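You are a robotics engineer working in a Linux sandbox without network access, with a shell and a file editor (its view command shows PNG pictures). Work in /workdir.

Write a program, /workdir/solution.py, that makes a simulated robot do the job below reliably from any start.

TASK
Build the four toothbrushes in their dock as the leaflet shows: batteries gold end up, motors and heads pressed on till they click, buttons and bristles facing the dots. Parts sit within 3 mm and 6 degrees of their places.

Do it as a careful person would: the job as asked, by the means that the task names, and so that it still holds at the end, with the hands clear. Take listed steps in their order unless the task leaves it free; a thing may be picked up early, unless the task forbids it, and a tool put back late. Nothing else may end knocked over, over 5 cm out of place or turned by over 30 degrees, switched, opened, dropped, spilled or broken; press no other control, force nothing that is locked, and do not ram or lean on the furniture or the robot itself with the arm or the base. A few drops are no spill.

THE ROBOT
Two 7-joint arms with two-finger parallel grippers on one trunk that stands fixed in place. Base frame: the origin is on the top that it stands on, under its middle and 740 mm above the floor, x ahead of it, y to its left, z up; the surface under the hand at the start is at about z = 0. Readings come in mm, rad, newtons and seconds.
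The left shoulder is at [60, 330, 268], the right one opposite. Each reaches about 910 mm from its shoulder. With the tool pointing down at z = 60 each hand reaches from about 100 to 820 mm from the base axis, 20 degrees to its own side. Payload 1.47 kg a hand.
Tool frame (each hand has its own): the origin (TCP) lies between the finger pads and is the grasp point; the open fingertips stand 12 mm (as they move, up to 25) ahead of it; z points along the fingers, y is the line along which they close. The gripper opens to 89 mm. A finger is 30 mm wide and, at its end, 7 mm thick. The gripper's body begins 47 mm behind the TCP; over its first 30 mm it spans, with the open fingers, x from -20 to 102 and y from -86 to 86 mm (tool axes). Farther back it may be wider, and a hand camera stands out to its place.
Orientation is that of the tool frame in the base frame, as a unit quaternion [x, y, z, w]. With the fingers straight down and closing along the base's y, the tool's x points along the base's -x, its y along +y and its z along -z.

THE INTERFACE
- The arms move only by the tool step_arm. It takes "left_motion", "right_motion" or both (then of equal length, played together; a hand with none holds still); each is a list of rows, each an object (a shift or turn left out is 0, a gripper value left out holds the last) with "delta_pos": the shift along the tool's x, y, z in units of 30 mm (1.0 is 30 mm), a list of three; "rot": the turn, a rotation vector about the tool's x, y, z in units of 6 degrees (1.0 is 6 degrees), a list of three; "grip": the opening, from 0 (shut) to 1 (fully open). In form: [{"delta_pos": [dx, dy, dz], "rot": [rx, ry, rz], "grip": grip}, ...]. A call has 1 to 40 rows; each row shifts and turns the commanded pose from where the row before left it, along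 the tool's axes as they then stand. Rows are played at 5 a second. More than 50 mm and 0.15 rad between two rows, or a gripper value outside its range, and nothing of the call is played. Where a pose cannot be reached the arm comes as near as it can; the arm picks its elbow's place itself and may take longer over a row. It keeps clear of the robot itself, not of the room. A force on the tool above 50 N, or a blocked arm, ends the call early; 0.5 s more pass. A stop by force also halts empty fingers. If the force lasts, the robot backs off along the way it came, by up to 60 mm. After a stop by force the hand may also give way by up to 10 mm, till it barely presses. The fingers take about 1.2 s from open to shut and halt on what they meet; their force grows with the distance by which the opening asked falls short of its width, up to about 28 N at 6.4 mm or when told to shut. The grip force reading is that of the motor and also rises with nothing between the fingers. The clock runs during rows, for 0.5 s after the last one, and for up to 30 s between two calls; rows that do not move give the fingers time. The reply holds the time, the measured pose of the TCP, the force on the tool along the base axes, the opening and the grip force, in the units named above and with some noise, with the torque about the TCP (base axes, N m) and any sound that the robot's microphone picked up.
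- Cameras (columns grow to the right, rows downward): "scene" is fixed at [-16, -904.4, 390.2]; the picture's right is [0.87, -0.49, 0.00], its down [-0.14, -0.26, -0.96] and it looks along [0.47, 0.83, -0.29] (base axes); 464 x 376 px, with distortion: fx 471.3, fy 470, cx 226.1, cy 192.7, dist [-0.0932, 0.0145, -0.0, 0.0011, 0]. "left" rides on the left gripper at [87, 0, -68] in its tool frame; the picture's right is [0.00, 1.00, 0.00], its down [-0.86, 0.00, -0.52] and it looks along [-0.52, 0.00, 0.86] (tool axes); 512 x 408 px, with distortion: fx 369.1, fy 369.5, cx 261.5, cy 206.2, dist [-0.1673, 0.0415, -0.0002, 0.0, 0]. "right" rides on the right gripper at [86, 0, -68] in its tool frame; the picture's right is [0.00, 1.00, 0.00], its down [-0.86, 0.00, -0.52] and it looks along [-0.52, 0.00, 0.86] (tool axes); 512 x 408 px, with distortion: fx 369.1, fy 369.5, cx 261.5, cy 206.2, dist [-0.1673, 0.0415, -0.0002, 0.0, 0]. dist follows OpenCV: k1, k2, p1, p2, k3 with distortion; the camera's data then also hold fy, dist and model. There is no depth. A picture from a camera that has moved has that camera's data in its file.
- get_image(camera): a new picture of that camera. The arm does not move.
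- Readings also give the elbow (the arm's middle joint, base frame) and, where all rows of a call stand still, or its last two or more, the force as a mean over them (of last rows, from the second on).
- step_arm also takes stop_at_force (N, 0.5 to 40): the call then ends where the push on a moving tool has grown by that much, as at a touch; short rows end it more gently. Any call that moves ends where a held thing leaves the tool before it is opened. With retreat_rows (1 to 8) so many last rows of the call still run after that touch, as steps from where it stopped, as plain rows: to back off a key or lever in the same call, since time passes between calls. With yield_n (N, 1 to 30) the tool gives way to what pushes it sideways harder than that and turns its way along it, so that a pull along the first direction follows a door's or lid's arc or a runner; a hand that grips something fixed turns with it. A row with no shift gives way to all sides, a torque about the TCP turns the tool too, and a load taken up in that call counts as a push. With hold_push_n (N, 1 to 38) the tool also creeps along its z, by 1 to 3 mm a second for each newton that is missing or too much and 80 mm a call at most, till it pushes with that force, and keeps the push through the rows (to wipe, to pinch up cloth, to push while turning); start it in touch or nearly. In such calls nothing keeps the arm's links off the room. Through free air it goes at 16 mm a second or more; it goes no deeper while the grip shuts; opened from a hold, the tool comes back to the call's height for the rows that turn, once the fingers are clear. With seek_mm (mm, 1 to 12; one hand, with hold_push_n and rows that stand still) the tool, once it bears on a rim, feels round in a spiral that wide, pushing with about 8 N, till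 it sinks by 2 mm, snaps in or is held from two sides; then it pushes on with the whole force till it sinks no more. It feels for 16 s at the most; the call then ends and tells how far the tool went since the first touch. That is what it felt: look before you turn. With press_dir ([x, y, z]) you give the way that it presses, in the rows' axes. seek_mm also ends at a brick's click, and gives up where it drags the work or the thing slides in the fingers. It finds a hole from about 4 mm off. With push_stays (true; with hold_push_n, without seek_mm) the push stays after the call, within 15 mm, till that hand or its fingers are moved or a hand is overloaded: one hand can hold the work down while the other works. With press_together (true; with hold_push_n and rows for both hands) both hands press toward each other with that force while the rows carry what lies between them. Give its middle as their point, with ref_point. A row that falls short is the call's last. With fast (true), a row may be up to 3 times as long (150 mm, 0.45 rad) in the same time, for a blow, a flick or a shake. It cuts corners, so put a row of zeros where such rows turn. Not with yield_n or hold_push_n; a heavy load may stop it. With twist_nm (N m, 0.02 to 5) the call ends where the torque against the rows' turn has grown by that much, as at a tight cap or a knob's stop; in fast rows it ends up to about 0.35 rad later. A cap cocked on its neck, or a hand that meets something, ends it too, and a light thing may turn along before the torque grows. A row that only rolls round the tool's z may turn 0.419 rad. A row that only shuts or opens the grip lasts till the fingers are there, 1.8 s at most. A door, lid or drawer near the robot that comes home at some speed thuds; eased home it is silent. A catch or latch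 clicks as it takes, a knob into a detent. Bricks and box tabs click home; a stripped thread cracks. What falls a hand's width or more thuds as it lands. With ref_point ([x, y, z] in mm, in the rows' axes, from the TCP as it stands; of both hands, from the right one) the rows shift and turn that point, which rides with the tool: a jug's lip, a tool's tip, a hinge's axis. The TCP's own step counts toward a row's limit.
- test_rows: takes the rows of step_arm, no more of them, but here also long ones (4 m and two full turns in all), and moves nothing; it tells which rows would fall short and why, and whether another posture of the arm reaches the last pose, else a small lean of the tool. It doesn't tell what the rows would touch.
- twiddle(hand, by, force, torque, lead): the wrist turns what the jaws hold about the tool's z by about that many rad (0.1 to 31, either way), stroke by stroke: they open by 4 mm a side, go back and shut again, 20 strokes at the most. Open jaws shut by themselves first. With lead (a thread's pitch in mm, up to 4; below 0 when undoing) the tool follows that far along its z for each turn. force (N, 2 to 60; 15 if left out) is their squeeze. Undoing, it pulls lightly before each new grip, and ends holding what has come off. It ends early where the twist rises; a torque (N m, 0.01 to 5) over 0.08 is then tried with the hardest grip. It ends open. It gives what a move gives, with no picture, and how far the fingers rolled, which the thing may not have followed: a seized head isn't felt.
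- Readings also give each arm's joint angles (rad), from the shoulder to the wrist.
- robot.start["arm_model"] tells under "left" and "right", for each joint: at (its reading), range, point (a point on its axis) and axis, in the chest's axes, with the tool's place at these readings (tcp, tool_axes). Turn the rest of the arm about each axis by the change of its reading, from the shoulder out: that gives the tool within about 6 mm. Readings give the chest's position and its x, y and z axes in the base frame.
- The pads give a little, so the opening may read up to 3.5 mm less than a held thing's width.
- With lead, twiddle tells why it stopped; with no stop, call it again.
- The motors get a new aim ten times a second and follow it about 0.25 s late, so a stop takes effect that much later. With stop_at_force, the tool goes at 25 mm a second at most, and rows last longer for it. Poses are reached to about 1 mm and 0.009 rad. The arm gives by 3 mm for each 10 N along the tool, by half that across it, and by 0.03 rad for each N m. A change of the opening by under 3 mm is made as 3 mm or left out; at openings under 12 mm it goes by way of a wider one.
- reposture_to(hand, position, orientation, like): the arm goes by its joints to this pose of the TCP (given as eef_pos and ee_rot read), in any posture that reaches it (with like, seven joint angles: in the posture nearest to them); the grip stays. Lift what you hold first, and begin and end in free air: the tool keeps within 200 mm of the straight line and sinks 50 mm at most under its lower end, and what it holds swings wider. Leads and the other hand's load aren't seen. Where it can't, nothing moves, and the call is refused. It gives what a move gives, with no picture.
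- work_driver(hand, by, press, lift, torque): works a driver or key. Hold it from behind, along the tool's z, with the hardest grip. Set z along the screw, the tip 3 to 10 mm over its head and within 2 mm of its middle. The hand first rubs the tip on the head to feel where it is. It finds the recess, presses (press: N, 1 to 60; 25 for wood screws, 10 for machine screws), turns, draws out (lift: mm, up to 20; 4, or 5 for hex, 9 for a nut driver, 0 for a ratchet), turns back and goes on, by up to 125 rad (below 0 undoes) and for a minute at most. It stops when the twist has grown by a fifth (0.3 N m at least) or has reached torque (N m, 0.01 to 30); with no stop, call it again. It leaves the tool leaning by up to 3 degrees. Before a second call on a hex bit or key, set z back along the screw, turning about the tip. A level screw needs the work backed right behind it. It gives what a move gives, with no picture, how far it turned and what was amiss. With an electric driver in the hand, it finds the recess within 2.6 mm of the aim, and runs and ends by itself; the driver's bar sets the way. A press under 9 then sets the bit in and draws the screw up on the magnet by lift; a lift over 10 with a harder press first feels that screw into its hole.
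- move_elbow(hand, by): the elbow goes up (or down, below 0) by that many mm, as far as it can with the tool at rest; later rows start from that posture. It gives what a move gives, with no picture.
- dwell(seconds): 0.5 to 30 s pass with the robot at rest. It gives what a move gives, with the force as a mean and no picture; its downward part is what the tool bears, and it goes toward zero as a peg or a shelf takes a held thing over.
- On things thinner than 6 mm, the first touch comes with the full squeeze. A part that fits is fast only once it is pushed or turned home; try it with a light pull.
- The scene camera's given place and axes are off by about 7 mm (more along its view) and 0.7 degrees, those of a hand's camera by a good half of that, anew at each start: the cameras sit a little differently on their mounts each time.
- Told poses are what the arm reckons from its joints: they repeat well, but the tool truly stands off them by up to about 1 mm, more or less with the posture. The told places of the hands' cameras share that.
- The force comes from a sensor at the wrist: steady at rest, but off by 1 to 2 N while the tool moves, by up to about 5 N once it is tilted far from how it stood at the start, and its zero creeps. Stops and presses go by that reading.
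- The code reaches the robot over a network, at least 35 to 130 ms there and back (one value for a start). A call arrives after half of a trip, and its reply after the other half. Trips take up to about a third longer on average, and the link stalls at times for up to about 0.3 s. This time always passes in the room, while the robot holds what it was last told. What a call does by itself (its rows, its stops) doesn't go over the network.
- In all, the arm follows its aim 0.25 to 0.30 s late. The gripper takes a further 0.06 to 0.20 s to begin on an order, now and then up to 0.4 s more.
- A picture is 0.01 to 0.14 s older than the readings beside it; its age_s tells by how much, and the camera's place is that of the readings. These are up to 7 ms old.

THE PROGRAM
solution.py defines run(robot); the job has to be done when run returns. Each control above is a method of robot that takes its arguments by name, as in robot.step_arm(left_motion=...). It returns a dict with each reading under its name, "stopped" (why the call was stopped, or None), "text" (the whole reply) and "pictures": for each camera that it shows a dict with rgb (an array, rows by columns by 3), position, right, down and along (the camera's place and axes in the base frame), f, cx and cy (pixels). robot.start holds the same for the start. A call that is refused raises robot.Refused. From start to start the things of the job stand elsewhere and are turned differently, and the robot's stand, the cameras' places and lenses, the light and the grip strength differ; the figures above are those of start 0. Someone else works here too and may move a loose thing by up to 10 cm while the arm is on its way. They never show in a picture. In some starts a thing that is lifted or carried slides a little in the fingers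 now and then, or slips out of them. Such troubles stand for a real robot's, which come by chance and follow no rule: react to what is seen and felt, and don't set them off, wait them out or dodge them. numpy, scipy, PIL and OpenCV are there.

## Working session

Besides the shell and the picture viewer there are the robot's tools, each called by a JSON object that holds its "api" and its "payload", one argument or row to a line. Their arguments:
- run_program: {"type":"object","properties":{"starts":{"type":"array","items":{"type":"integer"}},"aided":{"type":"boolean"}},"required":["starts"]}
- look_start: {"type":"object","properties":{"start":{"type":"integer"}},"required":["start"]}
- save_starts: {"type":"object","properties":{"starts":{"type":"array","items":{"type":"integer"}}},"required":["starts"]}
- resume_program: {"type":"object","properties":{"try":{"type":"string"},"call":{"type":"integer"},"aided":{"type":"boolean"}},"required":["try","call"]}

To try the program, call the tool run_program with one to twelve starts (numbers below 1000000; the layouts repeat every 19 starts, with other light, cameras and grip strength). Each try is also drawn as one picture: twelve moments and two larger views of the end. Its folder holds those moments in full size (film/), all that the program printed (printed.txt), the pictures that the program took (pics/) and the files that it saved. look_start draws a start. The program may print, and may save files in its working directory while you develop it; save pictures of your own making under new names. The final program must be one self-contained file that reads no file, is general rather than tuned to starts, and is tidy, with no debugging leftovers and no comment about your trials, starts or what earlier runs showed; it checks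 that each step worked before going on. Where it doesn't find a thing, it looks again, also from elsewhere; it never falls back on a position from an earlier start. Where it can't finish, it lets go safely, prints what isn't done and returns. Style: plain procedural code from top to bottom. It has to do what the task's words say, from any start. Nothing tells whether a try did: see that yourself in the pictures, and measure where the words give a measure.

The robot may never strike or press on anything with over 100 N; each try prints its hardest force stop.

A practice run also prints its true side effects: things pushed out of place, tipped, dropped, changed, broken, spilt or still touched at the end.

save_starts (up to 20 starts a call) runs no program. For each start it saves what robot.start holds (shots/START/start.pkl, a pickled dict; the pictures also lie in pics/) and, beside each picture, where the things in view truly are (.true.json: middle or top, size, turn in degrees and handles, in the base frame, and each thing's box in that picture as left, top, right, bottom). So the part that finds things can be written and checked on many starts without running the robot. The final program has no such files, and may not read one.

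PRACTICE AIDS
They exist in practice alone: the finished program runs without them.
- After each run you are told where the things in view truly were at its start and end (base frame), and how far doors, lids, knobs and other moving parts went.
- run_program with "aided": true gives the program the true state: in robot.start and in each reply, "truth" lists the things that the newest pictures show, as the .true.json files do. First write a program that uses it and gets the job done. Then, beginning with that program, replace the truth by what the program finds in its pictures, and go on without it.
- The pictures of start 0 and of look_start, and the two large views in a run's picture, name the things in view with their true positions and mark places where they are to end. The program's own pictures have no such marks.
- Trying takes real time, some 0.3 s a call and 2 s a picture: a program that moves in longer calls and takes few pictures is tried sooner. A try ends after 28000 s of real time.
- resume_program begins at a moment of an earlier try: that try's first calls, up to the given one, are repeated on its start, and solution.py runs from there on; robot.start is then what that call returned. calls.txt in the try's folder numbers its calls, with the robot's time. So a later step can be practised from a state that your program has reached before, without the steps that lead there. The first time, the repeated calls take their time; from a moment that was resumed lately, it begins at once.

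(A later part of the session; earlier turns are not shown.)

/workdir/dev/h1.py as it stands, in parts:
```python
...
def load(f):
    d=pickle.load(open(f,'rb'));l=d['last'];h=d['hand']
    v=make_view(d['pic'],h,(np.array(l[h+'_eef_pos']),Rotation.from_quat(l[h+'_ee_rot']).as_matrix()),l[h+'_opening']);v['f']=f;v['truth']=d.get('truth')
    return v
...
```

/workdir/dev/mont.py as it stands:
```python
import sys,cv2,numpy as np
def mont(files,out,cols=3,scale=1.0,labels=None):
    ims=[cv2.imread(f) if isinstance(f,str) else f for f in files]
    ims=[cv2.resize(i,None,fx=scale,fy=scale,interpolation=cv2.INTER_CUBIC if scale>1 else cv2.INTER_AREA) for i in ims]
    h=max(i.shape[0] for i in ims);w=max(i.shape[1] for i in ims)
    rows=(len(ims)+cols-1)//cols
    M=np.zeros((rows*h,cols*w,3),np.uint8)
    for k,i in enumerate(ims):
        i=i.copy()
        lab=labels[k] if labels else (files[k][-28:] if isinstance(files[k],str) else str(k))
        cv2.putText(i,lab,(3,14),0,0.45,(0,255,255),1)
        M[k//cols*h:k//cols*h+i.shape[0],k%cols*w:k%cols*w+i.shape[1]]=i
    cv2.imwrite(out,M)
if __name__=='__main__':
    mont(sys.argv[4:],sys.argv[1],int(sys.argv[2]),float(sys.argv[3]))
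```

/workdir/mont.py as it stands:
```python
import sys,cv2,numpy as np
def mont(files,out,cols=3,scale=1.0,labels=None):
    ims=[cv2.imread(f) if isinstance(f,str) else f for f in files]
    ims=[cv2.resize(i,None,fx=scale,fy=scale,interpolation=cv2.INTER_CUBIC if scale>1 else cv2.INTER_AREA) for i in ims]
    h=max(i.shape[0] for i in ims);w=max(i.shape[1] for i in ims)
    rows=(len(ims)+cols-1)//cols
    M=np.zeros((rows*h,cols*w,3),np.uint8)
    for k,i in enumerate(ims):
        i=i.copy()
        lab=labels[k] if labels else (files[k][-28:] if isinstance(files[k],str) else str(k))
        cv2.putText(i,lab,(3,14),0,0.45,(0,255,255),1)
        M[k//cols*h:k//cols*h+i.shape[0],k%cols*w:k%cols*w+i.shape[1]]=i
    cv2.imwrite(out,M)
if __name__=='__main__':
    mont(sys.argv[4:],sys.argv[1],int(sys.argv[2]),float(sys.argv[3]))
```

```bash
cd /workdir && cat src/40_arm.py src/50_look.py
```

```text
# ---------------------------------------------------------------- what is in the way

def surface(p, R, bands):
    """Points on these bands, about 3 mm apart."""
    points = []
    for band in bands:
        rim = band.radius * circle(max(6, round(2 * band.radius)))
        for z in np.linspace(band.low, band.high, round((band.high - band.low) / 3) + 2):
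            points.append(rim + [*band.shift, z])
        points += [rim[::2] / 2 + [*band.shift, z] for z in (band.low, band.high)]
    return np.concatenate(points) @ R.T + p


def top_edges(frame, xs, ys):
    along_x, along_y = grid(np.arange(*xs, 3), ys, [0]), grid(xs, np.arange(*ys, 3), [0])
    return np.r_[along_x.reshape(-1, 3), along_y.reshape(-1, 3)] @ frame[1].T + frame[0]


def arm_balls(hand, q):
    """Balls (x, y, z, radius) for each posture: those that fill the upper arm, the elbow and the wrist."""
    p, R, joints, axes = forward(hand, q)
    joints, axes = joints.swapaxes(0, 1), axes.swapaxes(0, 1) * SIDE[hand]
    upper_arm = [joints[1] - side * axes[1] - far * axes[2] for side, far in
                 ((0, 0), (35, 0), (68, 0), (68, 40), (68, 80), (68, 118), (35, 118), (0, 118), (0, 160), (0, 200), (0, 245))]
    elbow = list(np.linspace(joints[3] + 65 * axes[3], joints[4] + 260 * axes[4], 4)) + [joints[3]]
    elbow += [joints[4] + back * axes[4] for back in (170, 215)]
    wrist = [joints[4] + back * axes[4] + side * axes[5] for back, side in ((125, 0), (100, 40), (50, 45), (0, 45), (0, 0))]
    wrist += [p - R[:, :, 2] * back for back in (175, 210, 245, 270)]
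    return [np.insert(np.stack(centres, 1), 3, 46, axis=2) for centres in (upper_arm, elbow, wrist)]


def whole_arm(hand):
    """Balls round this arm as it stands, from the shoulder to the fingers, with room to spare."""
    p, R = pose(hand)
    gripper = np.c_[np.array([[0, 0, -20], [0, 0, -70], [0, 0, -120], EYE]) @ R.T + p, np.full(4, 55)]
    return np.concatenate([balls[0] for balls in arm_balls(hand, joint_angles(hand)[None])] + [gripper]) + [0, 0, 0, 18]


def obstacles(hand, spot=None, but=None):
    """Balls on all that the hand must not touch; they lie closer together round the spot."""
    points = [surface(part['p'], part['R'], SHAPES[part['kind']]) for part in others(but)]
    points += [top_edges(S['dock'], (-50, 34), (-125, 125)), top_edges(S['board'], (-155, 155), (-420, 420))]
    points += [surface(*S['board'], FIXTURES), surface(0, np.eye(3), FLANGES)]
    sheet = grid([0], np.arange(-LEAFLET_WIDTH / 2 - 6, LEAFLET_WIDTH / 2 + 7, 3), np.arange(0, LEAFLET_HEIGHT + 6, 3))
    sheet[..., 0] = LEAFLET_LEAN * sheet[..., 2] - 2
    points += [sheet.reshape(-1, 3) @ S['leaflet'][1].T + S['leaflet'][0]]
    points += [np.c_[cloth, np.full(len(cloth), z)] for cloth in S['cloths'] for z in (5, 20, 35, 50)]
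    points = np.concatenate(points)
    keep = np.arange(len(points)) % 7 == 0
    if spot is not None:
        keep |= np.linalg.norm(points - spot, axis=1) < 70
    return np.concatenate([np.c_[points[keep], np.zeros(keep.sum())], whole_arm(OTHER[hand]), MAST, POSTS])


def gripper_boxes(opening):
    """The gripper as boxes in the tool's frame: lower corners, upper corners and the room that each wants."""
    half, tip = opening / 2, fingertip(opening)
    fingers = [((-15, half, tip - 40), (15, half + 7, tip), 0), ((-9, half, tip - 42), (9, half + 13, tip - 10), 0),
               ((-12, half, tip - 60), (12, half + 30, tip - 38), 1), ((-10, 0, -90), (10, 52 + 0.4 * opening, -35), 2)]
    boxes = fingers + [((a[0], -b[1], a[2]), (b[0], -a[1], b[2]), room) for a, b, room in fingers]
    boxes += [((-22, -51, -80), (34, 51, -47), 2), ((-38, -51, -160), (38, 51, -80), 3),
              ((-58, -18, -122), (-35, 18, -83), 3), ((35, -18, -110), (111, 18, -64), 5)]
    return [np.array(column, float) for column in zip(*boxes)]


def gripper_gap(p, R, boxes, balls):
    """The least distance between the gripper and the balls, up to 30 mm."""
    local = (balls[:, :3] - p) @ R
    near = (np.abs(local - [26, 0, -67]) < balls[:, 3:] + [115, 120, 123]).all(1)
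    local = local[near, None]
    distance = np.linalg.norm(np.maximum(np.maximum(boxes[0] - local, local - boxes[1]), 0), axis=2)
    return (distance - balls[near, 3:] - boxes[2]).min(initial=30)


def ground_gap(p, R, boxes):
    """The gripper's least height over table, board and dock, for each of these points."""
    corners = np.array([[np.where(upper, high, low) for upper in itertools.product((0, 1), repeat=3)]
                        for low, high in zip(*boxes[:2])]).reshape(-1, 3)
    X = p[:, None] + corners @ R.T
    return (X[..., 2] - ground(X) - np.repeat(boxes[2], 8)).min(1)


def ball_gap(these, those):
    return (cdist(these[:, :3], those[:, :3]) - these[:, 3:] - those[:, 3]).min()


def arm_is_clear(hand, q, balls):
    """Whether, in all these postures, the arm keeps clear of the balls and the hand clear of its own upper arm."""
    boxes = gripper_boxes(60)
    return all(ball_gap(np.r_[elbow, wrist], balls) > 8 and ball_gap(wrist, upper_arm) > 20
               and gripper_gap(p, R, boxes, upper_arm) > 20
               for p, R, upper_arm, elbow, wrist in zip(*forward(hand, q)[:2], *arm_balls(hand, q)))


# ---------------------------------------------------------------- moving the arms

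def call(control, **arguments):
    """Runs one of the robot's controls, keeps its readings and notes a click of the part at work."""
    S['last'] = getattr(S['robot'], control)(**arguments)
    if 'snap' in S['last']['text']:
        S['at_work']['clicked'] = True
    return S['last']


def pose(hand):
    return np.array(S['last'][hand + '_eef_pos']), Rotation.from_quat(S['last'][hand + '_ee_rot']).as_matrix()


def joint_angles(hand):
    return np.array(S['last'][hand + '_joint angles'])


def opening_of(hand):
    return S['last'][hand + '_opening']


def holds(hand):
    return S['held'] is not None and S['held']['hand'] == hand


def forward(hand, q):
    """For each posture: the tool's pose, and a point and the axis of each joint."""
    model = S['model'][hand]
    R, shift = np.tile(np.eye(3), (len(q), 1, 1)), np.tile(S['chest'], (len(q), 1))
    points, axes = [], []
    for j, (point, axis) in enumerate(zip(model['point'], model['axis'])):
        points.append(R @ point + shift)
        axes.append(R @ axis)
        R = R @ turn(axis, q[:, j] - model['at'][j])
        shift = points[-1] - R @ point
    return R @ model['tcp'] + shift, R @ np.transpose(model['tool_axes']), np.stack(points, 1), np.stack(axes, 1)


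def solve(hand, q, p, R, free=1, rounds=12):
    """Moves each posture's free joints till the tool has this pose; gives them and their room to the joints' limits."""
    for _ in range(rounds):
        tool_p, tool_R, points, axes = forward(hand, q)
        error = np.c_[(p - tool_p) / 300, Rotation.from_matrix(R @ tool_R.transpose(0, 2, 1)).as_rotvec()]
        J = np.concatenate([np.cross(axes, tool_p[:, None] - points) / 300, axes], 2).transpose(0, 2, 1) * free
        step = (J.transpose(0, 2, 1) @ np.linalg.solve(J @ J.transpose(0, 2, 1) + np.eye(6) / 1000, error[..., None]))[..., 0]
        q = q + step / np.maximum(1, 2 * np.abs(step).max(1, keepdims=True))
    low, high = np.transpose(S['model'][hand]['range'])
    q = (q - (low + high) / 2 + np.pi) % (2 * np.pi) - np.pi + (low + high) / 2
    return q, np.where(np.linalg.norm(error, axis=1) < 0.002, np.minimum(q - low, high - q).min(1), -1)


def posture(hand, p, R, balls, back=0):
    """A good posture for the pose shifted by 'back', from which the tool can go on to the pose; or None."""
    model = S['model'][hand]
    wrist = p - 250 * R[:, 2] - model['point'][0] - S['chest']
    bearing = np.radians(heading(wrist)) * model['axis'][0][2]
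    q = np.array([[bearing - 0.7 * swivel, -0.2, swivel, 2.1, *bend, 0] for swivel in np.arange(-1.5, 1.6, 0.5)
                  for bend in ((0, 1), (1.5, 1), (-1.5, 1), (0, -1))])
    _, tool_R, _, axes = forward(hand, q)
    q[:, 6] = np.arctan2((np.cross(tool_R[:, :, 0], R[:, 0]) * axes[:, 6]).sum(1), tool_R[:, :, 0] @ R[:, 0])
    lower, room = solve(hand, q, p, R, np.arange(7) != 2, 22)
    upper, upper_room = solve(hand, lower, p + back, R, 1, 6)
    room = np.minimum.reduce([room, upper_room, 2 - np.abs(lower[:, 4]), np.abs(lower[:, 5]), lower[:, 1] + 1.3])
    cost = np.abs(lower[:, 2]) + 0.3 * np.abs(lower[:, 4]) + 5 * np.maximum(0.4 - room, 0)
    for i in np.argsort(cost):
        if room[i] > 0.08 and arm_is_clear(hand, np.array([lower[i], upper[i]]), balls):
            return upper[i]
    return None


def rows_to(hand, p, R, mm):
    start_p, start_R = pose(hand)
    spin = Rotation.from_matrix(start_R.T @ R).as_rotvec()
    count = int(max(np.linalg.norm(p - start_p) / mm, np.linalg.norm(spin) / 0.14)) + 1
    return [{'delta_pos': ((p - start_p) @ start_R @ turn(spin, np.linalg.norm(spin) * i / count) / count / 30).tolist(),
             'rot': (np.degrees(spin) / count / 6).tolist()} for i in range(count)]


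def move(hand, p, R=None, mm=30, **options):
    """Moves the tool in a straight line, so many mm a row; tells whether something stopped it."""
    rows = rows_to(hand, p, pose(hand)[1] if R is None else R, mm)
    for i in range(0, len(rows), 40):
        if call('step_arm', **{hand + '_motion': rows[i:i + 40]}, **options)['stopped']:
            return True
    return False


def in_reach(hand, p, R):
    """Whether the arm can take the tool to this pose in a straight line."""
    return 'every row is in reach' in S['robot'].test_rows(**{hand + '_motion': rows_to(hand, p, R, 30)})['text']


def glide(hand, p, R, **options):
    """Moves the tool in a straight line, if the arm can follow that; tells whether it got there."""
    if in_reach(hand, p, R):
        move(hand, p, R, **options)
        check_hold()
    return np.linalg.norm(pose(hand)[0] - p) < 8


def lift(hand, mm):
    move(hand, pose(hand)[0] + mm * UP)
    check_hold()


def settle(hand, p, R):
    """Brings the tool as near to a pose as the joints' friction allows."""
    for _ in range(2):
        if move(hand, p, R, 5, stop_at_force=6) or np.linalg.norm(p - pose(hand)[0]) < 3:
            break
    for _ in range(4):
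        error = p - pose(hand)[0]
        if np.linalg.norm(error[:2]) < 0.3 or np.linalg.norm(error) > 3:
            break
        move(hand, pose(hand)[0] + 0.6 * error)


def set_opening(hand, mm):
    if abs(opening_of(hand) - mm) > 1.5:
        call('step_arm', **{hand + '_motion': [{'grip': min(mm / 89, 1)}]})


def path_is_clear(hand, path, balls):
    boxes = gripper_boxes(opening_of(hand))
    p, R, _, _ = forward(hand, path)
    for i in range(len(path)):
        gap = min(gripper_gap(p[i], R[i], boxes, balls), ground_gap(p[i:i + 1] - CLUTTER * UP, R[i], boxes)[0] + BOARD_TOP)
        if holds(hand):
            load = S['held']['grasp']['in_hand']
            centres = (load[0] + np.linspace(0, 76, 7)[:, None] * load[1][:, 2]) @ R[i].T + p[i]
            gap = min(gap, ball_gap(np.c_[centres, np.full(7, 12)], balls), centres[:, 2].min() - CLUTTER)
        if gap < 15 or p[i, 0] < -60:  # nothing is known of the room behind the robot
            return False
    return arm_is_clear(hand, path, balls)


def swing(hand, q):
    """Goes to a posture by the joints, in stretches that keep to the path that was checked; tells whether it got there."""
    start = joint_angles(hand)
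    for goal in np.linspace(start, q, int(np.abs(q - start)[:6].max() / 0.9) + 2)[1:]:
        points, frames, _, _ = forward(hand, np.linspace(joint_angles(hand), goal, 7)[1:])
        try:
            call('reposture_to', hand=hand, position=points[-1].tolist(), like=goal.tolist(),
                 orientation=Rotation.from_matrix(frames[-1]).as_quat().tolist())
        except S['robot'].Refused:
            if not holds(hand) or not all(glide(hand, p, R) for p, R in zip(points, frames)):
                return False
        check_hold()
        if S['last']['stopped']:
            raise Trouble(f'the {hand} arm was stopped on its way')
    return True


def way_out(p, level):
    """Points from p up to a level; from beside a post they also lead out into the open."""
    points = [p + max(level - p[2], 0) * UP]
    if np.linalg.norm(off_post(p)) < 185:
        points = [p + max(min(level, 170) - p[2], 0) * UP, points[0] + 200 * unit(off_post(p)) - off_post(p)]
    return [p] + [point for point in points if np.linalg.norm(point - p) > 1]


def travel(hand, p, R, back=0):
    """Goes up, across and down to a pose shifted by 'back', as low as is safe; tells whether it got there."""
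    balls = obstacles(hand)
    q, (start_p, start_R) = posture(hand, p, R, balls, back), pose(hand)
    if q is None:
        return False
    for level in range(100, 451, 35):
        going, coming = way_out(start_p, level), way_out(p + back, level)[::-1]
        (first,), _ = solve(hand, joint_angles(hand)[None], going[-1], start_R)
        (last,), room = solve(hand, q[None], coming[0], R)
        if room[0] > 0.03 and path_is_clear(hand, np.linspace(first, last, int(np.abs(last - first).max() * 8) + 8), balls):
            for point in going[1:]:
                move(hand, point)
                check_hold()
            return (swing(hand, last) and np.linalg.norm(pose(hand)[0] - coming[0]) < 8
                    and all(glide(hand, point, R, mm=20, stop_at_force=6) for point in coming[1:]))
    return False


def park(hand):
    """Takes an arm out of the way, to its own side."""
    p, R = np.array([370., 640 * SIDE[hand], 380]), about_z(90 * SIDE[hand]) @ DOWN
    for _ in range(3):
        if np.linalg.norm(pose(hand)[0] - p) < 10 or travel(hand, p, R):
            return
        start = pose(hand)[0]
        move(hand, start + 50 * UP + 25 * unit((p - start) * [1, 1, 0]), stop_at_force=6)
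    raise Trouble(f'the {hand} arm finds no way back')


def reach(hand, p, R, back):
    """Takes the tool to a pose shifted by 'back', and tells whether it can go on from there to the pose."""
    park(OTHER[hand])
    return travel(hand, p, R, back) and in_reach(hand, p, R)


def check_hold():
    """Notices when the held part has left the fingers."""
    part = S['held']
    if part and opening_of(part['hand']) < part['grasp']['width'] - 4:
        part['state'], S['held'] = 'lost', None
        raise Trouble(f'the {name(part)} slipped out of the fingers')


# ---------------------------------------------------------------- looking

def picture(hand):
    call('dwell', seconds=0.5)
    return make_view(S['robot'].get_image(camera=hand)['pictures'][hand], hand, pose(hand), opening_of(hand))


def look_from(hand, eye, target, yaw):
    """A picture with the camera at 'eye' and the target clear of the fingers, or None if the hand can't go there."""
    along = unit(target - eye)
    across = unit(np.cross(along, np.cross(about_z(yaw)[:, 1], along)))
    R = np.stack([np.cross(across, along), across, along], 1) @ about_y(21)
    p = eye - R @ EYE
    boxes = gripper_boxes(89)
    park(OTHER[hand])
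    if gripper_gap(p, R, boxes, obstacles(hand)) < 22 or ground_gap(p[None], R, boxes)[0] < 60 or not travel(hand, p, R):
        return None
    set_opening(hand, 89)
    return picture(hand)


def look_round(hand, target, bearings, distance=200, tilt=33):
    """Pictures of a point from about these sides, by this hand or, where it cannot get there, by the other."""
    hands, views = [one for one in (hand, OTHER[hand]) if not holds(one)], []
    for bearing in bearings:
        for one, farther, aside, twist in itertools.product(hands, (0, 40, 90), (0, 30, -30), (0, 50, -50)):
            eye = target + (distance + farther) * about_z(bearing + aside) @ about_y(tilt) @ UP
            view = look_from(one, eye, target, bearing + aside + twist + 180)
            if view:
                views.append(view)
                break
    return views


def survey_views(hand):
    """Pictures of this hand's half of the table, from slightly other places each time."""
    views = []
    for y, eye_x, target_x in ((80, -30, -120), (80, 20, 150), (260, 20, 150), (260, -30, -120), (440, -30, -120), (440, 20, 150)):
        station = S['board'][0] + [-32, SIDE[hand] * y, 0] + RANDOM.uniform(-25, 25, 3) * [1, 1, 0]
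        yaw = SIDE[hand] * np.clip((SIDE[hand] * station[1] - 180) * 0.12, 0, 45)
        views.append(look_from(hand, station + [eye_x, 0, 400], station + [target_x, 0, 0], yaw))
    return [view for view in views if view]


def find_dock(hand, centre, span):
    """Looks for the dock from high above, round this point."""
    for dx, dy in ((0, 0), (-70, 0), (0, 130), (0, -130), (70, 0)):
        view = look_from(hand, centre + [dx - 40, dy, 420], centre + [dx, dy, 0], 0)
        if view:
            score, dock = match_dock(view, centre + [dx, dy, 0], span, range(-36, 37, 4), [0], 3)
            if score > (0.4 if others() else 0.6):
                shift_dock(*dock)
                return view
    raise Trouble('the dock was not found')


def check_dock(hand):
    """Makes sure that the dock is where it is thought to be."""
    for _ in range(3):
        views = look_round(hand, S['dock'][0], (180,), 270, 25)
        if views and fit_dock(views):
            return
        find_dock(hand, S['dock'][0], 120)
    raise Trouble('the dock does not show clearly')


def get_bearings():
    """Finds the dock, sets both cameras right by it, and then finds everything else."""
    find_dock('right', S['dock'][0], 170)
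    views = []
    for hand in ('left', 'right'):
        side = SIDE[hand]
        S['board'] = (S['dock'][0] + S['dock'][1] @ [32, 0, BOARD_TOP - DOCK_TOP], S['dock'][1])
        close = []
        for higher in (0, 40, 80):
            for x, y, yaw in ((-130, 0, 0), (0, 60, 10), (0, 110, 90), (40, 0, 180), (0, -90, 235)):
                eye = S['dock'][0] + [x, side * y, 225 + higher]
                close.append(look_from(hand, eye, S['dock'][0], side * yaw))
            close.append(look_from(hand, S['dock'][0] + [-30, side * 60, 330], S['dock'][0] + [-60, side * 110, 0], 0))
            close = [view for view in close if view]
            if calibrate(hand, close):
                break
        else:
            raise Trouble(f'the {hand} camera does not show the dock well enough')
        wide = survey_views(hand)
        balance(hand, close + wide)
        views += close + wide
    S['board'] = (S['dock'][0] + S['dock'][1] @ [32, 0, BOARD_TOP - DOCK_TOP], S['dock'][1])
    S['leaflet'], S['cloths'] = find_leaflet(views), find_cloths(views)
    for hole, colour in enumerate(read_dots(views)):
        for kind, paint in zip(SHAPES, (colour, 'gold', colour, RING_FOR[colour], colour)):
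            S['parts'].append({'kind': kind, 'colour': paint, 'hole': hole, 'state': 'lost', 'setbacks': 0,
                               'regrips': [], 'hemmed_in': False, 'clicked': False, 'done': False})
    find_parts(views, S['parts'])


def survey():
    """Looks over the whole table again for all parts that are not yet in the dock."""
    views = survey_views('left') + survey_views('right')
    check_dock('right')
    S['cloths'] = find_cloths(views)
    find_parts(views, [part for part in S['parts'] if part['state'] != 'docked'])
    S['decoys'] = []


def nearer_hand(X):
    return 'left' if X[1] > 0 else 'right'


def find_open_end(handle, views):
    """Makes the handle's z axis run to its open end; one that lies is also looked at from low before each end."""
    if abs(handle['R'][2, 2]) < 0.5:
        ends = heading(handle['R'][:, 2]) + np.array([0, 180])
        views = views + look_round(nearer_hand(middle(handle)), middle(handle), ends, 190, 55)
    other_way = dict(handle)
    turn_over(other_way)
    if bore_shows(handle, views) < bore_shows(other_way, views):
        turn_over(handle)


def inspect(part):
    """Takes a close look at a loose part and its neighbours; searches for it if it is not where it was."""
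    for look in range(5):
        if part['state'] == 'lost':
            survey()
        if part['state'] == 'lost':
            continue
        spot = middle(part)
        hand, outward = nearer_hand(spot), heading(off_post(spot))
        if np.linalg.norm(off_post(spot)) < 150:
            views = look_round(hand, spot, outward + np.array([0, 50, -50])) + look_round(hand, spot, [outward], 220, 56)
        elif abs(part['R'][2, 2]) < 0.95:
            views = look_round(hand, spot, heading(part['R'][:, 2]) + np.array([0, 180, 90]))
        else:
            views = look_round(hand, spot, (180, 60, -60))
        found = search(part, views, spot, (30, 30)) if views else {'score': 0}
        if found['score'] > max(CLEAR - 0.02 * (look + part['setbacks']), 0.18):
            part.update(found)
            refine(part, views)
            if part['kind'] == 'handle':
                find_open_end(part, views)
            for other in others(part):
                if other['state'] == 'loose' and np.linalg.norm(middle(other) - spot) < 110:
                    found = search(other, views, middle(other), (20, 20))
                    if found['score'] > CLEAR:
                        other.update(found)
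            return
        found = search(part, views, spot, (140, 140)) if views else found
        if found['score'] > CLEAR:
            part.update(found)
        else:
            part['state'] = 'lost'
            S['decoys'].append(spot)
    raise Trouble(f'the {name(part)} was not found')
```

```bash
cd /workdir && awk '$2>1350 && $2<1800' runs/045_start227/calls.txt | awk '{printf "%s:%s:%s ", $1,$2,substr($4,1,4)} END {print ""}' | fold -w 200; ls runs/045_start227/pics | grep png | tr '\n' ' ' | fold -w 200 | tail -14; cat dev/trace.py; cat dev/build.sh; cat dev/vf.py
```

```text
925:1350.3:step 926:1351.7:step 927:1352.6:step 928:1353.7:dwel 929:1353.7:get_ 930:1355.2:step 931:1357.2:step 932:1358.5:step 933:1362.0:step 934:1362.8:step 935:1363.6:step 936:1364.5:step 937:1365
.3:step 938:1366.4:dwel 939:1366.5:get_ 940:1367.8:step 941:1369.8:step 942:1370.9:step 943:1374.1:step 944:1375.2:dwel 945:1375.3:get_ 946:1376.8:step 947:1378.8:step 948:1380.0:step 949:1383.4:step 
950:1384.3:step 951:1385.1:step 952:1385.9:step 953:1386.8:step 954:1387.8:dwel 955:1387.9:get_ 956:1389.2:step 957:1390.6:step 958:1391.8:step 959:1393.1:step 960:1393.9:step 961:1394.7:step 962:1395
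.6:step 963:1396.4:step 964:1397.5:step 965:1398.5:dwel 966:1398.6:get_ 967:1400.1:step 968:1400.9:step 969:1402.8:step 970:1404.9:step 971:1405.7:step 972:1406.8:step 973:1407.7:step 974:1408.6:step 
975:1409.4:step 976:1410.4:step 977:1411.5:dwel 978:1411.6:get_ 979:1412.7:step 980:1413.8:step 981:1416.0:repo 982:1417.6:repo 983:1417.7:test 984:1423.0:step 985:1424.6:step 986:1425.7:dwel 987:1425
.8:get_ 988:1429.5:repo 989:1430.6:dwel 990:1430.7:get_ 991:1433.6:repo 992:1434.6:dwel 993:1434.7:get_ 994:1440.1:repo 995:1443.8:repo 996:1448.3:step 997:1451.3:repo 998:1454.2:repo 999:1454.3:test 
1000:1456.5:step 1001:1456.6:test 1002:1457.7:dwel 1003:1457.8:get_ 1004:1459.7:step 1005:1460.5:step 1006:1461.4:step 1007:1462.2:step 1008:1463.1:step 1009:1465.5:step 1010:1466.9:step 1011:1468.6:s
tep 1012:1469.6:dwel 1013:1469.8:get_ 1014:1478.6:step 1015:1480.5:repo 1016:1480.6:test 1017:1482.8:step 1018:1482.9:test 1019:1486.9:step 1020:1488.0:step 1021:1489.6:step 1022:1491.6:step 1023:1495
.7:repo 1024:1497.3:step 1025:1498.4:dwel 1026:1498.5:get_ 1027:1502.3:repo 1028:1503.4:dwel 1029:1503.5:get_ 1030:1509.1:repo 1031:1510.2:dwel 1032:1510.2:get_ 1033:1513.3:step 1034:1514.4:step 1035:
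1520.9:repo 1036:1520.9:test 1037:1524.7:step 1038:1524.8:test 1039:1525.8:dwel 1040:1525.9:get_ 1041:1527.8:step 1042:1530.2:step 1043:1531.7:step 1044:1533.3:step 1045:1534.7:step 1046:1540.0:repo 1
047:1540.1:test 1048:1541.2:dwel 1049:1541.3:get_ 1050:1544.4:repo 1051:1546.1:repo 1052:1547.7:repo 1053:1550.4:repo 1054:1553.0:repo 1055:1554.1:dwel 1056:1554.2:get_ 1057:1555.7:repo 1058:1556.8:dw
el 1059:1556.9:get_ 1060:1559.5:repo 1061:1561.0:repo 1062:1563.4:repo 1063:1566.7:repo 1064:1569.1:repo 1065:1569.2:test 1066:1570.3:dwel 1067:1570.3:get_ 1068:1572.2:step 1069:1573.0:step 1070:1573.
8:step 1071:1574.7:step 1072:1575.5:step 1073:1576.6:dwel 1074:1576.7:get_ 1075:1578.1:step 1076:1579.0:step 1077:1579.8:step 1078:1580.7:step 1079:1581.5:step 1080:1583.3:step 1081:1584.4:dwel 1082:1
584.5:get_ 1083:1585.5:step 1084:1586.3:step 1085:1588.0:step 1086:1588.9:step 1087:1589.7:step 1088:1592.8:step 1089:1594.3:step 1090:1595.9:step 1091:1597.9:step 1092:1601.2:repo 1093:1601.3:test 10
94:1602.5:step 1095:1604.1:step 1096:1605.2:dwel 1097:1605.3:get_ 1098:1607.0:step 1099:1608.5:repo 1100:1608.6:test 1101:1610.4:step 1102:1611.3:step 1103:1612.1:step 1104:1612.9:step 1105:1613.8:ste
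p 1106:1615.2:step 1107:1616.0:step 1108:1616.9:step 1109:1618.0:dwel 1110:1618.1:get_ 1111:1619.3:step 1112:1621.4:step 1113:1622.6:step 1114:1625.9:step 1115:1626.7:step 1116:1627.5:step 1117:1628.4
:step 1118:1629.2:step 1119:1630.3:dwel 1120:1630.4:get_ 1121:1631.5:step 1122:1632.9:step 1123:1634.1:step 1124:1635.4:step 1125:1636.2:step 1126:1637.0:step 1127:1637.9:step 1128:1638.7:step 1129:16
39.6:step 1130:1640.7:dwel 1131:1640.8:get_ 1132:1642.2:step 1133:1643.1:step 1134:1644.9:step 1135:1647.1:step 1136:1647.9:step 1137:1649.0:step 1138:1650.0:dwel 1139:1650.1:get_ 1140:1651.2:step 114
1:1652.4:step 1142:1655.9:repo 1143:1659.3:repo 1144:1659.4:test 1145:1664.6:step 1146:1666.4:step 1147:1667.5:dwel 1148:1667.6:get_ 1149:1672.1:repo 1150:1673.2:dwel 1151:1673.3:get_ 1152:1675.9:repo
 1153:1677.0:dwel 1154:1677.1:get_ 1155:1681.1:step 1156:1682.2:step 1157:1685.5:repo 1158:1685.5:test 1159:1689.3:step 1160:1689.4:test 1161:1690.5:dwel 1162:1690.6:get_ 1163:1692.5:step 1164:1693.3:
step 1165:1694.2:step 1166:1695.1:step 1167:1696.0:step 1168:1698.4:step 1169:1699.9:step 1170:1701.5:step 1171:1702.9:step 1172:1706.5:repo 1173:1710.1:repo 1174:1710.2:test 1175:1711.2:dwel 1176:171
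1.3:get_ 1177:1713.2:step 1178:1714.0:step 1179:1715.1:dwel 1180:1715.2:get_ 1181:1717.2:step 1182:1718.0:step 1183:1718.8:step 1184:1719.7:step 1185:1720.5:step 1186:1723.2:step 1187:1724.4:step 1188
:1726.0:step 1189:1727.7:repo 1190:1729.3:step 1191:1730.4:dwel 1192:1730.5:get_ 1193:1733.4:repo 1194:1733.5:test 1195:1736.8:step 1196:1737.8:dwel 1197:1737.9:get_ 1198:1739.7:step 1199:1742.1:repo 
1200:1742.2:test 1201:1746.6:step 1202:1747.7:dwel 1203:1747.8:get_ 1204:1749.5:step 1205:1753.5:repo 1206:1753.6:test 1207:1758.0:step 1208:1759.1:dwel 1209:1759.2:get_ 1210:1761.2:step 1211:1763.5:r
epo 1212:1763.6:test 1213:1766.3:step 1214:1766.4:test 1215:1767.6:step 1216:1768.6:dwel 1217:1768.7:get_ 1218:1771.2:step 1219:1772.2:step 1220:1774.7:repo 1221:1776.4:repo 1222:1779.0:repo 1223:1793
.2:step 1224:1795.7:repo 1225:1798.5:repo 1226:1798.5:test 
.png 1136_right.png 1144_right.png 114_left.png 1160_right.png 1173_right.png 1183_right.png 118_left.png 1194_right.png 1202_right.png 1211_right.png 1215_right.png 1218_right.png 121_left.png 1226_r
ight.png 1240_right.png 1244_right.png 1256_right.png 1261_right.png 1267_right.png 1273_right.png 127_left.png 1282_right.png 1305_right.png 1319_right.png 1325_right.png 1332_right.png 1340_right.pn
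g 1352_right.png 1358_right.png 1364_right.png 1372_right.png 1384_right.png 1390_right.png 1393_right.png 1401_right.png 1410_right.png 1417_right.png 1429_right.png 1437_right.png 1444_right.png 145
0_right.png 145_left.png 1461_right.png 1526_right.png 1531_right.png 153_left.png 1544_right.png 1554_right.png 1560_right.png 1566_right.png 1574_right.png 1587_right.png 1593_right.png 1599_right.p
ng 1607_right.png 1619_right.png 1625_right.png 1631_right.png 1639_right.png 1652_right.png 1658_right.png 1664_right.png 1672_right.png 1684_right.png 1691_right.png 1697_right.png 169_left.png 1705
_right.png 1714_right.png 1717_right.png 1720_right.png 1727_right.png 1737_right.png 173_left.png 1744_right.png 1758_right.png 1761_right.png 1764_right.png 1769_right.png 176_left.png 1772_right.pn
g 1775_right.png 1782_right.png 1796_right.png 179_left.png 1800_right.png 1814_right.png 1817_right.png 1820_right.png 1823_right.png 1826_right.png 1829_right.png 1836_right.png 1845_right.png 1852_
right.png 185_left.png 1864_right.png 1867_right.png 1870_right.png 197_left.png 204_left.png 221_left.png 228_left.png 231_left.png 235_left.png 241_left.png 248_left.png 258_left.png 272_left.png 27
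5_left.png 291_left.png 294_left.png 298_left.png 301_left.png 306_left.png 318_left.png 321_left.png 333_left.png 341_left.png 348_left.png 354_left.png 361_left.png 377_left.png 384_left.png 402_lef
t.png 406_left.png 409_left.png 417_left.png 432_left.png 439_left.png 447_left.png 453_left.png 459_left.png 468_left.png 477_left.png 491_left.png 501_left.png 518_left.png 521_left.png 524_left.png
 534_left.png 546_left.png 553_left.png 566_left.png 569_left.png 575_left.png 578_left.png 585_left.png 597_left.png 604_left.png 616_left.png 620_left.png 624_left.png 627_left.png 634_left.png 644_
left.png 648_left.png 658_left.png 665_right.png 671_right.png 677_right.png 688_right.png 718_right.png 725_right.png 736_right.png 745_right.png 755_right.png 762_right.png 770_right.png 778_right.p
ng 787_right.png 790_right.png 793_right.png 801_right.png 818_right.png 825_right.png 838_right.png 849_right.png 859_right.png 868_right.png 878_right.png 885_right.png 896_right.png 904_right.png 9
07_right.png 911_right.png 921_right.png 928_right.png 941_right.png 945_right.png 948_right.png 956_right.png 965_right.png 968_right.png 976_right.png 988_right.png 999_right.png 

# ---- development tracing
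import sys,pickle,time,traceback
_print=print
np.set_printoptions(precision=1,suppress=True,linewidth=200)
_LOG=open('log.txt','w');_N={'call':0,'pic':0,'depth':0}
def note(*a):
    print(f"[{_N['call']}|{_N['pic']}] "+' '*_N['depth']+' '.join(str(x) for x in a),file=_LOG,flush=True)
S['note']=note
def _short(x):
    if isinstance(x,dict):return name(x) if 'kind' in x else 'view' if 'lab' in x else ('score %.2f'%x['score']+(' p%s tilt %.0f'%(x['p'],tilt_of(x)) if 'p' in x else '')) if 'score' in x else 'dict'
    if isinstance(x,(list,tuple)):return '('+','.join(_short(y) for y in x[:4])+')'
    if isinstance(x,np.ndarray):return 'R(yaw %.1f pitch %.1f)'%(wrap(heading(x[:,1])-90),np.degrees(np.arcsin(np.clip(x[2,0],-1,1)))) if x.shape==(3,3) else str(x) if x.size<8 else 'arr'
    if isinstance(x,float):return '%.2f'%x
    return str(x)
def _wrap(n,before=False,extra=None):
    f=globals()[n]
    def g(*a,**k):
        if before:note('>',n,*map(_short,a))
        _N['depth']+=1
        try:r=f(*a,**k)
        except Trouble as t:
            note('TROUBLE',n,t);raise
        finally:_N['depth']-=1
        if not before:note(n,*map(_short,a),'->',_short(r),extra(*a) if extra else '')
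        return r
    globals()[n]=g
class _Robot:
    def __init__(s,r):s.r=r;s.start=r.start;s.Refused=r.Refused
    def __getattr__(s,n):
        def g(**k):
            _N['call']+=1
            try:r=getattr(s.r,n)(**k)
            except s.Refused as e:_N['call']-=1;note('REFUSED',n,str(e)[:100],*([np.round(x,2).tolist() for x in(joint_angles(k['hand']),k.get('like',0),pose(k['hand'])[0],k['position'])] if n=='reposture_to' else []));raise
            if n=='get_image':
                _N['pic']+=1;h=k['camera'];_N['truth']=r.get('truth')
                keepS={a:b for a,b in S.items() if a not in('robot','last','note')}
                pickle.dump({'pic':r['pictures'][h],'truth':r.get('truth'),'last':{a:b for a,b in S['last'].items() if a not in('pictures','truth','arm_model')},'hand':h,'S':keepS,'call':_N['call']},open(f"{_N['pic']:03d}.pkl",'wb'))
            elif n=='test_rows':
                if 'every row' not in r['text']:note('TEST',_N.get('goal',''),r['text'].split('short:')[-1][:250].replace('the arm would meet ','').replace('posture','post.').replace(' reaches the last pose',''))
            elif r['stopped'] or 'heard' in r['text']:
                h=k.get('hand') or ('left' if 'left_motion' in k else 'right')
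                note('  stop' if r['stopped'] else '  sound',r[h+'_eef_pos'],r[h+'_force'],'' if 'as was asked' in str(r['stopped']) else r['stopped'],[l for l in r['text'].split('\n') if 'heard' in l])
            if n not in('test_rows','get_image') and S.get('held'):
                h=S['held']['hand'];o=r[h+'_opening']
                if abs(o-_N.get('op',o))>0.4 and _N.get('who') is S['held']['grasp']:note('  OPENING',_N['op'],'->',o,r[h+'_grip_force'])
                _N['op'],_N['who']=o,S['held']['grasp']
            return r
        return g
_HALF={'handle':39,'battery':25,'motor':37,'ring':4.5,'head':38}
def _true(q,p=None,R=None):
    p,R=(q['p'],q['R']) if p is None else (p,R)
    c=p+R@[2*(q['kind']=='head'),0,_HALF[q['kind']]]
    T=[t for t in _N.get('truth') or [] if 'centre' in t and q['kind'] in t['name'] and (q['kind']=='battery' or q['colour'] in t['name'])]
    if not T:return ' T?'
    t=min(T,key=lambda t:np.linalg.norm(t['centre']-c));e=t['centre']-c
    if q['kind']=='battery' and np.linalg.norm(e)>35:return ' T?'
    return ' T%s tilt %s yaw %s'%(e,t['tilt'],t['yaw'])+(' OFF' if np.linalg.norm(e)>3 else '')
def _held(q,v):
    f,t=q['grasp']['in_hand'];tp,tR=v['tool']
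    return 'd %s'%(q['grasp']['seen'][0]-f)+' foot %s'%f+_true(q,tp+tR@f,tR@t)+' vs %.0f'%tilt_of({'R':tR@t})
def _inh(p,*a):
    f,t=p['grasp']['in_hand'];return 'in_hand %s axis %s'%(f,np.round(t[:,2]*57.3,1))
for _n in('install','survey','inspect','insert','set_down','click_motor','get_bearings','check_dock','recover','make_room','click_head'):_wrap(_n,True)
_wrap('button_bearing',extra=lambda q,v:_true(q))
for _n in('fit_target','fit_dock','shows','bore_shows'):_wrap(_n)
_wrap('close_on',extra=lambda h,w:'%.1f'%opening_of(h))
_wrap('press_home',extra=lambda q:'%s %s %s'%(q['clicked'],pose(q['hand'])[0],S['last'][q['hand']+'_force']))
_wrap('calibrate',extra=lambda h,v:'%s %s %.1f'%(S['mount'][h],S['dock'][0],heading(S['dock'][1][:,0])))
_wrap('fit_held',extra=_held)
_wrap('is_seated',extra=lambda q:_true(q))
_wrap('refine',extra=lambda p,*a:'score %.2f mid %s tilt %.0f head %.0f'%(p['score'],middle(p),tilt_of(p),heading(p['R'][:,2 if tilt_of(p)%180>1 else 0]))+_true(p))
_wrap('pick',extra=lambda p,*a:p['hand']+' '+_inh(p)+' cost %.1f %s op %.1f'%(p['grasp']['cost'],_short(p['grasp']['R']),opening_of(p['hand'])))
_wrap('find_parts',extra=lambda v,P:' '.join('%s:%s'%(q['kind'][:2],'--' if q['state']=='lost' else '%d'%(100*q['score'])) for q in P))
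_wrap('let_go',extra=lambda p,s:'%s tilt %.1f'%(p['p'],tilt_of(p)))
_move,_inr=move,in_reach
def _rel(p,R):return 'p%s r %.0f yaw %.0f pitch %.0f'%(p,np.linalg.norm(off_post(p)),wrap(heading(R[:,1])-90-heading(off_post(p))),np.degrees(np.arcsin(R[2,0])))
def in_reach(h,p,R):
    _N['goal']=h[0]+' '+_rel(p,R)+' q'+str(joint_angles(h));return _inr(h,p,R)
def move(h,p,R=None,*a,**k):
    r=_move(h,p,R,*a,**k)
    if not r and np.linalg.norm(pose(h)[0]-p)>2.4:note('  SHORT',h[0],_rel(p,pose(h)[1]),'by',pose(h)[0]-p,joint_angles(h),S['last']['text'][:90].replace('\n',' '))
    return r
_run=run
def run(robot):
    t0=time.time();c0=time.process_time()
    try:_run(_Robot(robot))
    except Exception:
        note('CRASH',traceback.format_exc());print('CRASH',traceback.format_exc()[-300:])
    note('END real %.0f cpu %.0f sim %.0f'%(time.time()-t0,time.process_time()-c0,S['last']['t']))
cd /workdir; cat src/*.py dev/trace.py > solution.py; python3 -m py_compile solution.py && echo built
import sys,glob,json,cv2,numpy as np,os
sys.path.insert(0,'/workdir/dev')
from mont import mont
ims=[];L=[]
for r in sys.argv[1:]:
    r=glob.glob(f'/workdir/runs/*_start{r}')[-1]
    F=sorted(glob.glob(r+'/pics/*.json'),key=lambda f:int(os.path.basename(f).split('_')[0]));J=[json.load(open(f)) for f in F]
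    def views(z,lo,hi):return [f for f,j in zip(F,J) if abs(j['position'][2]-z)<3 and lo<-j['along'][2]<hi and j['position'][0]<240 and 'scene' not in f]
    bat=views(239.4,0.5,0.65);fr=views(306.4,0.5,0.65)
    for f in (bat[-1],fr[-2],fr[-1]):
        im=cv2.imread(f[:-5]+'.png');im=cv2.rotate((255*(im/255.)**0.8).astype(np.uint8),cv2.ROTATE_180);ims.append(im);L.append(r[-3:]+' '+os.path.basename(f)[:-5])
mont(ims,'/workdir/v/a.png',6,0.62,L)
```

```bash
cd /workdir && cat > dev/q30.py <<'E'
import sys,glob,json,os,numpy as np
r=glob.glob(f'/workdir/runs/*_start{sys.argv[1]}')[-1]
F=sorted(glob.glob(r+'/pics/*.json'),key=lambda f:int(os.path.basename(f).split('_')[0]))
T=np.array([float(x) for x in sys.argv[2:5]])
for f in F:
    j=json.load(open(f))
    d=T-np.array(j['position']);D=np.linalg.norm(d)
    if 'scene' not in f and D<330 and d@j['along']/D>0.85: print(os.path.basename(f)[:-5],np.round(j['position']),int(D),j.get('t'))
E
python3 dev/q30.py 227 80 -257 5; cat dev/mont.py; grep -n get_image runs/045_start227/calls.txt | awk '{print $1,$2}' | tr '\n' ' ' | fold -w 200
```

```text
1261_right [ 123. -105.  247.] 289 None
1267_right [  -8. -126.  247.] 289 None
1273_right [ 224. -191.  247.] 288 None
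1282_right [129. -81. 128.] 220 None
1305_right [ 101. -177.  148.] 165 None
1319_right [ 120. -103.  246.] 289 None
1325_right [ -12. -125.  247.] 290 None
1332_right [ 222. -187.  246.] 288 None
1340_right [126. -78. 127.] 220 None
1352_right [ 118. -106.  247.] 287 None
1358_right [ -14. -130.  248.] 289 None
1364_right [ 166. -129.  248.] 287 None
1372_right [122. -83. 128.] 217 None
1390_right [ 312. -127.  184.] 320 None
1437_right [ -95. -200.  248.] 304 None
1444_right [ 96. -28. 171.] 283 None
1554_right [ 119. -106.  247.] 287 None
1560_right [ -14. -130.  246.] 288 None
1566_right [ 166. -129.  247.] 286 None
1574_right [124. -84. 127.] 216 None
1587_right [ 118. -106.  246.] 287 None
1593_right [ -13. -129.  247.] 289 None
1599_right [ 167. -129.  247.] 287 None
1607_right [123. -83. 127.] 216 None
1619_right [ 117. -105.  246.] 287 None
1625_right [ -13. -131.  246.] 287 None
1631_right [ 167. -129.  247.] 287 None
1639_right [123. -82. 128.] 217 None
1652_right [ 117. -106.  246.] 287 None
1658_right [ -14. -131.  247.] 288 None
1664_right [ 166. -128.  247.] 287 None
1672_right [122. -82. 128.] 217 None
1684_right [ 117. -106.  246.] 287 None
1691_right [ -14. -130.  247.] 289 None
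1697_right [ 167. -128.  247.] 287 None
1705_right [122. -82. 127.] 217 None
import sys,cv2,numpy as np
def mont(files,out,cols=3,scale=1.0,labels=None):
    ims=[cv2.imread(f) if isinstance(f,str) else f for f in files]
    ims=[cv2.resize(i,None,fx=scale,fy=scale,interpolation=cv2.INTER_CUBIC if scale>1 else cv2.INTER_AREA) for i in ims]
    h=max(i.shape[0] for i in ims);w=max(i.shape[1] for i in ims)
    rows=(len(ims)+cols-1)//cols
    M=np.zeros((rows*h,cols*w,3),np.uint8)
    for k,i in enumerate(ims):
        i=i.copy()
        lab=labels[k] if labels else (files[k][-28:] if isinstance(files[k],str) else str(k))
        cv2.putText(i,lab,(3,14),0,0.45,(0,255,255),1)
        M[k//cols*h:k//cols*h+i.shape[0],k%cols*w:k%cols*w+i.shape[1]]=i
    cv2.imwrite(out,M)
if __name__=='__main__':
    mont(sys.argv[4:],sys.argv[1],int(sys.argv[2]),float(sys.argv[3]))
5:5 7.3 12:12 19.2 15:15 23.2 18:18 26.0 25:25 34.8 28:28 41.0 31:31 43.9 34:34 46.3 37:37 49.8 40:40 53.1 43:43 56.5 48:48 67.3 54:54 80.6 57:57 83.6 60:60 87.2 67:67 96.4 70:70 102.5 73:73 105.5 76:
76 108.0 79:79 110.5 82:82 113.0 85:85 115.8 88:88 118.7 94:94 155.9 97:97 161.6 100:100 165.5 105:105 180.8 121:121 204.7 128:128 211.2 143:143 231.7 146:146 234.4 149:149 240.6 152:152 244.6 157:157
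 258.0 168:168 271.9 175:175 278.2 190:190 298.5 197:197 307.2 200:200 312.2 203:203 318.9 209:209 325.6 216:216 333.0 225:225 345.1 238:238 365.4 241:241 368.9 256:256 389.3 259:259 392.6 262:262 398
.6 265:265 402.6 270:270 415.5 281:281 431.8 284:284 434.7 295:295 451.8 303:303 461.5 309:309 468.1 315:315 475.4 322:322 482.0 337:337 507.1 344:344 516.5 361:361 546.9 364:364 551.8 367:367 555.4 3
75:375 567.2 389:389 586.6 396:396 593.8 404:404 606.5 409:409 614.7 415:415 620.8 424:424 632.0 433:433 642.5 446:446 666.8 456:456 678.5 472:472 706.6 475:475 711.6 478:478 715.5 487:487 726.7 499:4
99 743.9 506:506 751.3 518:518 767.5 521:521 770.6 527:527 780.8 530:530 784.6 537:537 797.4 548:548 811.1 555:555 817.4 567:567 833.9 571:571 841.0 574:574 844.7 577:577 848.5 584:584 860.5 594:594 8
75.0 598:598 879.7 607:607 893.8 614:614 904.5 620:620 914.1 626:626 922.3 636:636 942.6 665:665 981.5 672:672 989.0 682:682 1002.4 691:691 1012.0 701:701 1024.7 708:708 1034.6 715:715 1044.4 723:723 
1054.3 732:732 1069.8 735:735 1074.7 738:738 1078.2 746:746 1090.0 762:762 1110.0 769:769 1117.6 782:782 1133.7 793:793 1145.0 803:803 1157.6 811:811 1168.2 821:821 1180.9 828:828 1187.7 839:839 1199.
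7 847:847 1212.2 850:850 1217.4 853:853 1224.2 863:863 1245.3 870:870 1254.8 883:883 1282.6 886:886 1287.7 889:889 1294.4 897:897 1310.3 906:906 1325.5 909:909 1329.6 917:917 1341.6 929:929 1353.7 939
:939 1366.5 945:945 1375.3 955:955 1387.9 966:966 1398.6 978:978 1411.6 987:987 1425.8 990:990 1430.7 993:993 1434.7 1003:1003 1457.8 1013:1013 1469.8 1026:1026 1498.5 1029:1029 1503.5 1032:1032 1510.
2 1040:1040 1525.9 1049:1049 1541.3 1056:1056 1554.2 1059:1059 1556.9 1067:1067 1570.3 1074:1074 1576.7 1082:1082 1584.5 1097:1097 1605.3 1110:1110 1618.1 1120:1120 1630.4 1131:1131 1640.8 1139:1139 1
650.1 1148:1148 1667.6 1151:1151 1673.3 1154:1154 1677.1 1162:1162 1690.6 1176:1176 1711.3 1180:1180 1715.2 1192:1192 1730.5 1197:1197 1737.9 1203:1203 1747.8 1209:1209 1759.2 1217:1217 1768.7 1240:12
40 1820.7 1254:1254 1842.3 1260:1260 1853.7 1266:1266 1866.8 1274:1274 1876.2 1286:1286 1919.7 1292:1292 1931.2 1298:1298 1942.8 1306:1306 1951.2 1317:1317 1999.0 1323:1323 2006.7 1326:1326 2010.5 133
4:1334 2025.1 1343:1343 2037.2 1350:1350 2044.6 1362:1362 2060.0 1369:1369 2073.9 1376:1376 2089.9 1382:1382 2098.1 1393:1393 2118.0 1454:1454 2162.1 1459:1459 2166.9 1471:1471 2181.3 1481:1481 2204.3
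 1487:1487 2216.6 1493:1493 2228.2 1501:1501 2236.4 1513:1513 2286.9 1519:1519 2299.2 1525:1525 2310.8 1533:1533 2319.0 1545:1545 2367.4 1551:1551 2378.9 1557:1557 2390.5 1565:1565 2398.6 1577:1577 24
47.9 1583:1583 2459.3 1589:1589 2471.1 1597:1597 2479.3 1609:1609 2529.6 1615:1615 2541.9 1621:1621 2553.6 1629:1629 2561.8 1638:1638 2606.6 1641:1641 2611.3 1644:1644 2615.1 1651:1651 2627.3 1661:166
1 2640.2 1668:1668 2646.8 1682:1682 2665.3 1685:1685 2667.5 1688:1688 2670.2 1692:1692 2674.6 1695:1695 2679.0 1698:1698 2682.8 1705:1705 2691.5 1719:1719 2711.8 1723:1723 2715.8 1737:1737 2733.9 1740
:1740 2736.1 1743:1743 2738.8 1746:1746 2741.9 1749:1749 2746.4 1752:1752 2750.3 1759:1759 2761.8 1768:1768 2773.7 1775:1775 2780.1 1787:1787 2796.8 1790:1790 2798.9 1793:1793 2801.8 
```

```bash
cd /workdir && P=runs/045_start227/pics; python3 dev/mont.py v/a.png 3 0.95 $P/1261_right.png $P/1267_right.png $P/1273_right.png $P/1282_right.png $P/1305_right.png $P/1340_right.png; sed -n 1186,1262p runs/045_start227/calls.txt | tr '\n' ';'
```

```text
1186 1723.2 s step_arm;1187 1724.4 s step_arm;1188 1726.0 s step_arm;1189 1727.7 s reposture_to;1190 1729.3 s step_arm;1191 1730.4 s dwell;1192 1730.5 s get_image;1193 1733.4 s reposture_to;1194 1733.5 s test_rows;1195 1736.8 s step_arm;1196 1737.8 s dwell;1197 1737.9 s get_image;1198 1739.7 s step_arm;1199 1742.1 s reposture_to;1200 1742.2 s test_rows;1201 1746.6 s step_arm;1202 1747.7 s dwell;1203 1747.8 s get_image;1204 1749.5 s step_arm;1205 1753.5 s reposture_to;1206 1753.6 s test_rows;1207 1758.0 s step_arm;1208 1759.1 s dwell;1209 1759.2 s get_image;1210 1761.2 s step_arm;1211 1763.5 s reposture_to;1212 1763.6 s test_rows;1213 1766.3 s step_arm;1214 1766.4 s test_rows;1215 1767.6 s step_arm;1216 1768.6 s dwell;1217 1768.7 s get_image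;1218 1771.2 s step_arm;1219 1772.2 s step_arm;1220 1774.7 s reposture_to;1221 1776.4 s reposture_to;1222 1779.0 s reposture_to;1223 1793.2 s step_arm;1224 1795.7 s reposture_to;1225 1798.5 s reposture_to;1226 1798.5 s test_rows;1227 1802.0 s step_arm;1228 1802.0 s test_rows;1229 1807.9 s step_arm;1230 1807.9 s test_rows;1231 1809.6 s step_arm;1232 1811.0 s step_arm;1233 1812.0 s reposture_to;1234 1812.0 s test_rows;1235 1815.0 s step_arm;1236 1815.0 s test_rows;1237 1819.5 s step_arm;1238 1819.6 s test_rows;1239 1820.7 s dwell;1240 1820.7 s get_image;1241 1822.4 s step_arm;1242 1824.8 s step_arm;1243 1826.3 s step_arm;1244 1827.5 s step_arm;1245 1828.5 s step_arm;1246 1830.5 s step_arm;1247 1831.5 s step_arm;1248 1833.8 s reposture_to;1249 1836.2 s reposture_to;1250 1836.3 s test_rows;1251 1839.5 s step_arm;1252 1841.1 s step_arm;1253 1842.2 s dwell;1254 1842.3 s get_image;1255 1844.2 s step_arm;1256 1846.7 s reposture_to;1257 1846.8 s test_rows;1258 1852.5 s step_arm;1259 1853.6 s dwell;1260 1853.7 s get_image;1261 1855.6 s step_arm;1262 1859.5 s reposture_to;
```

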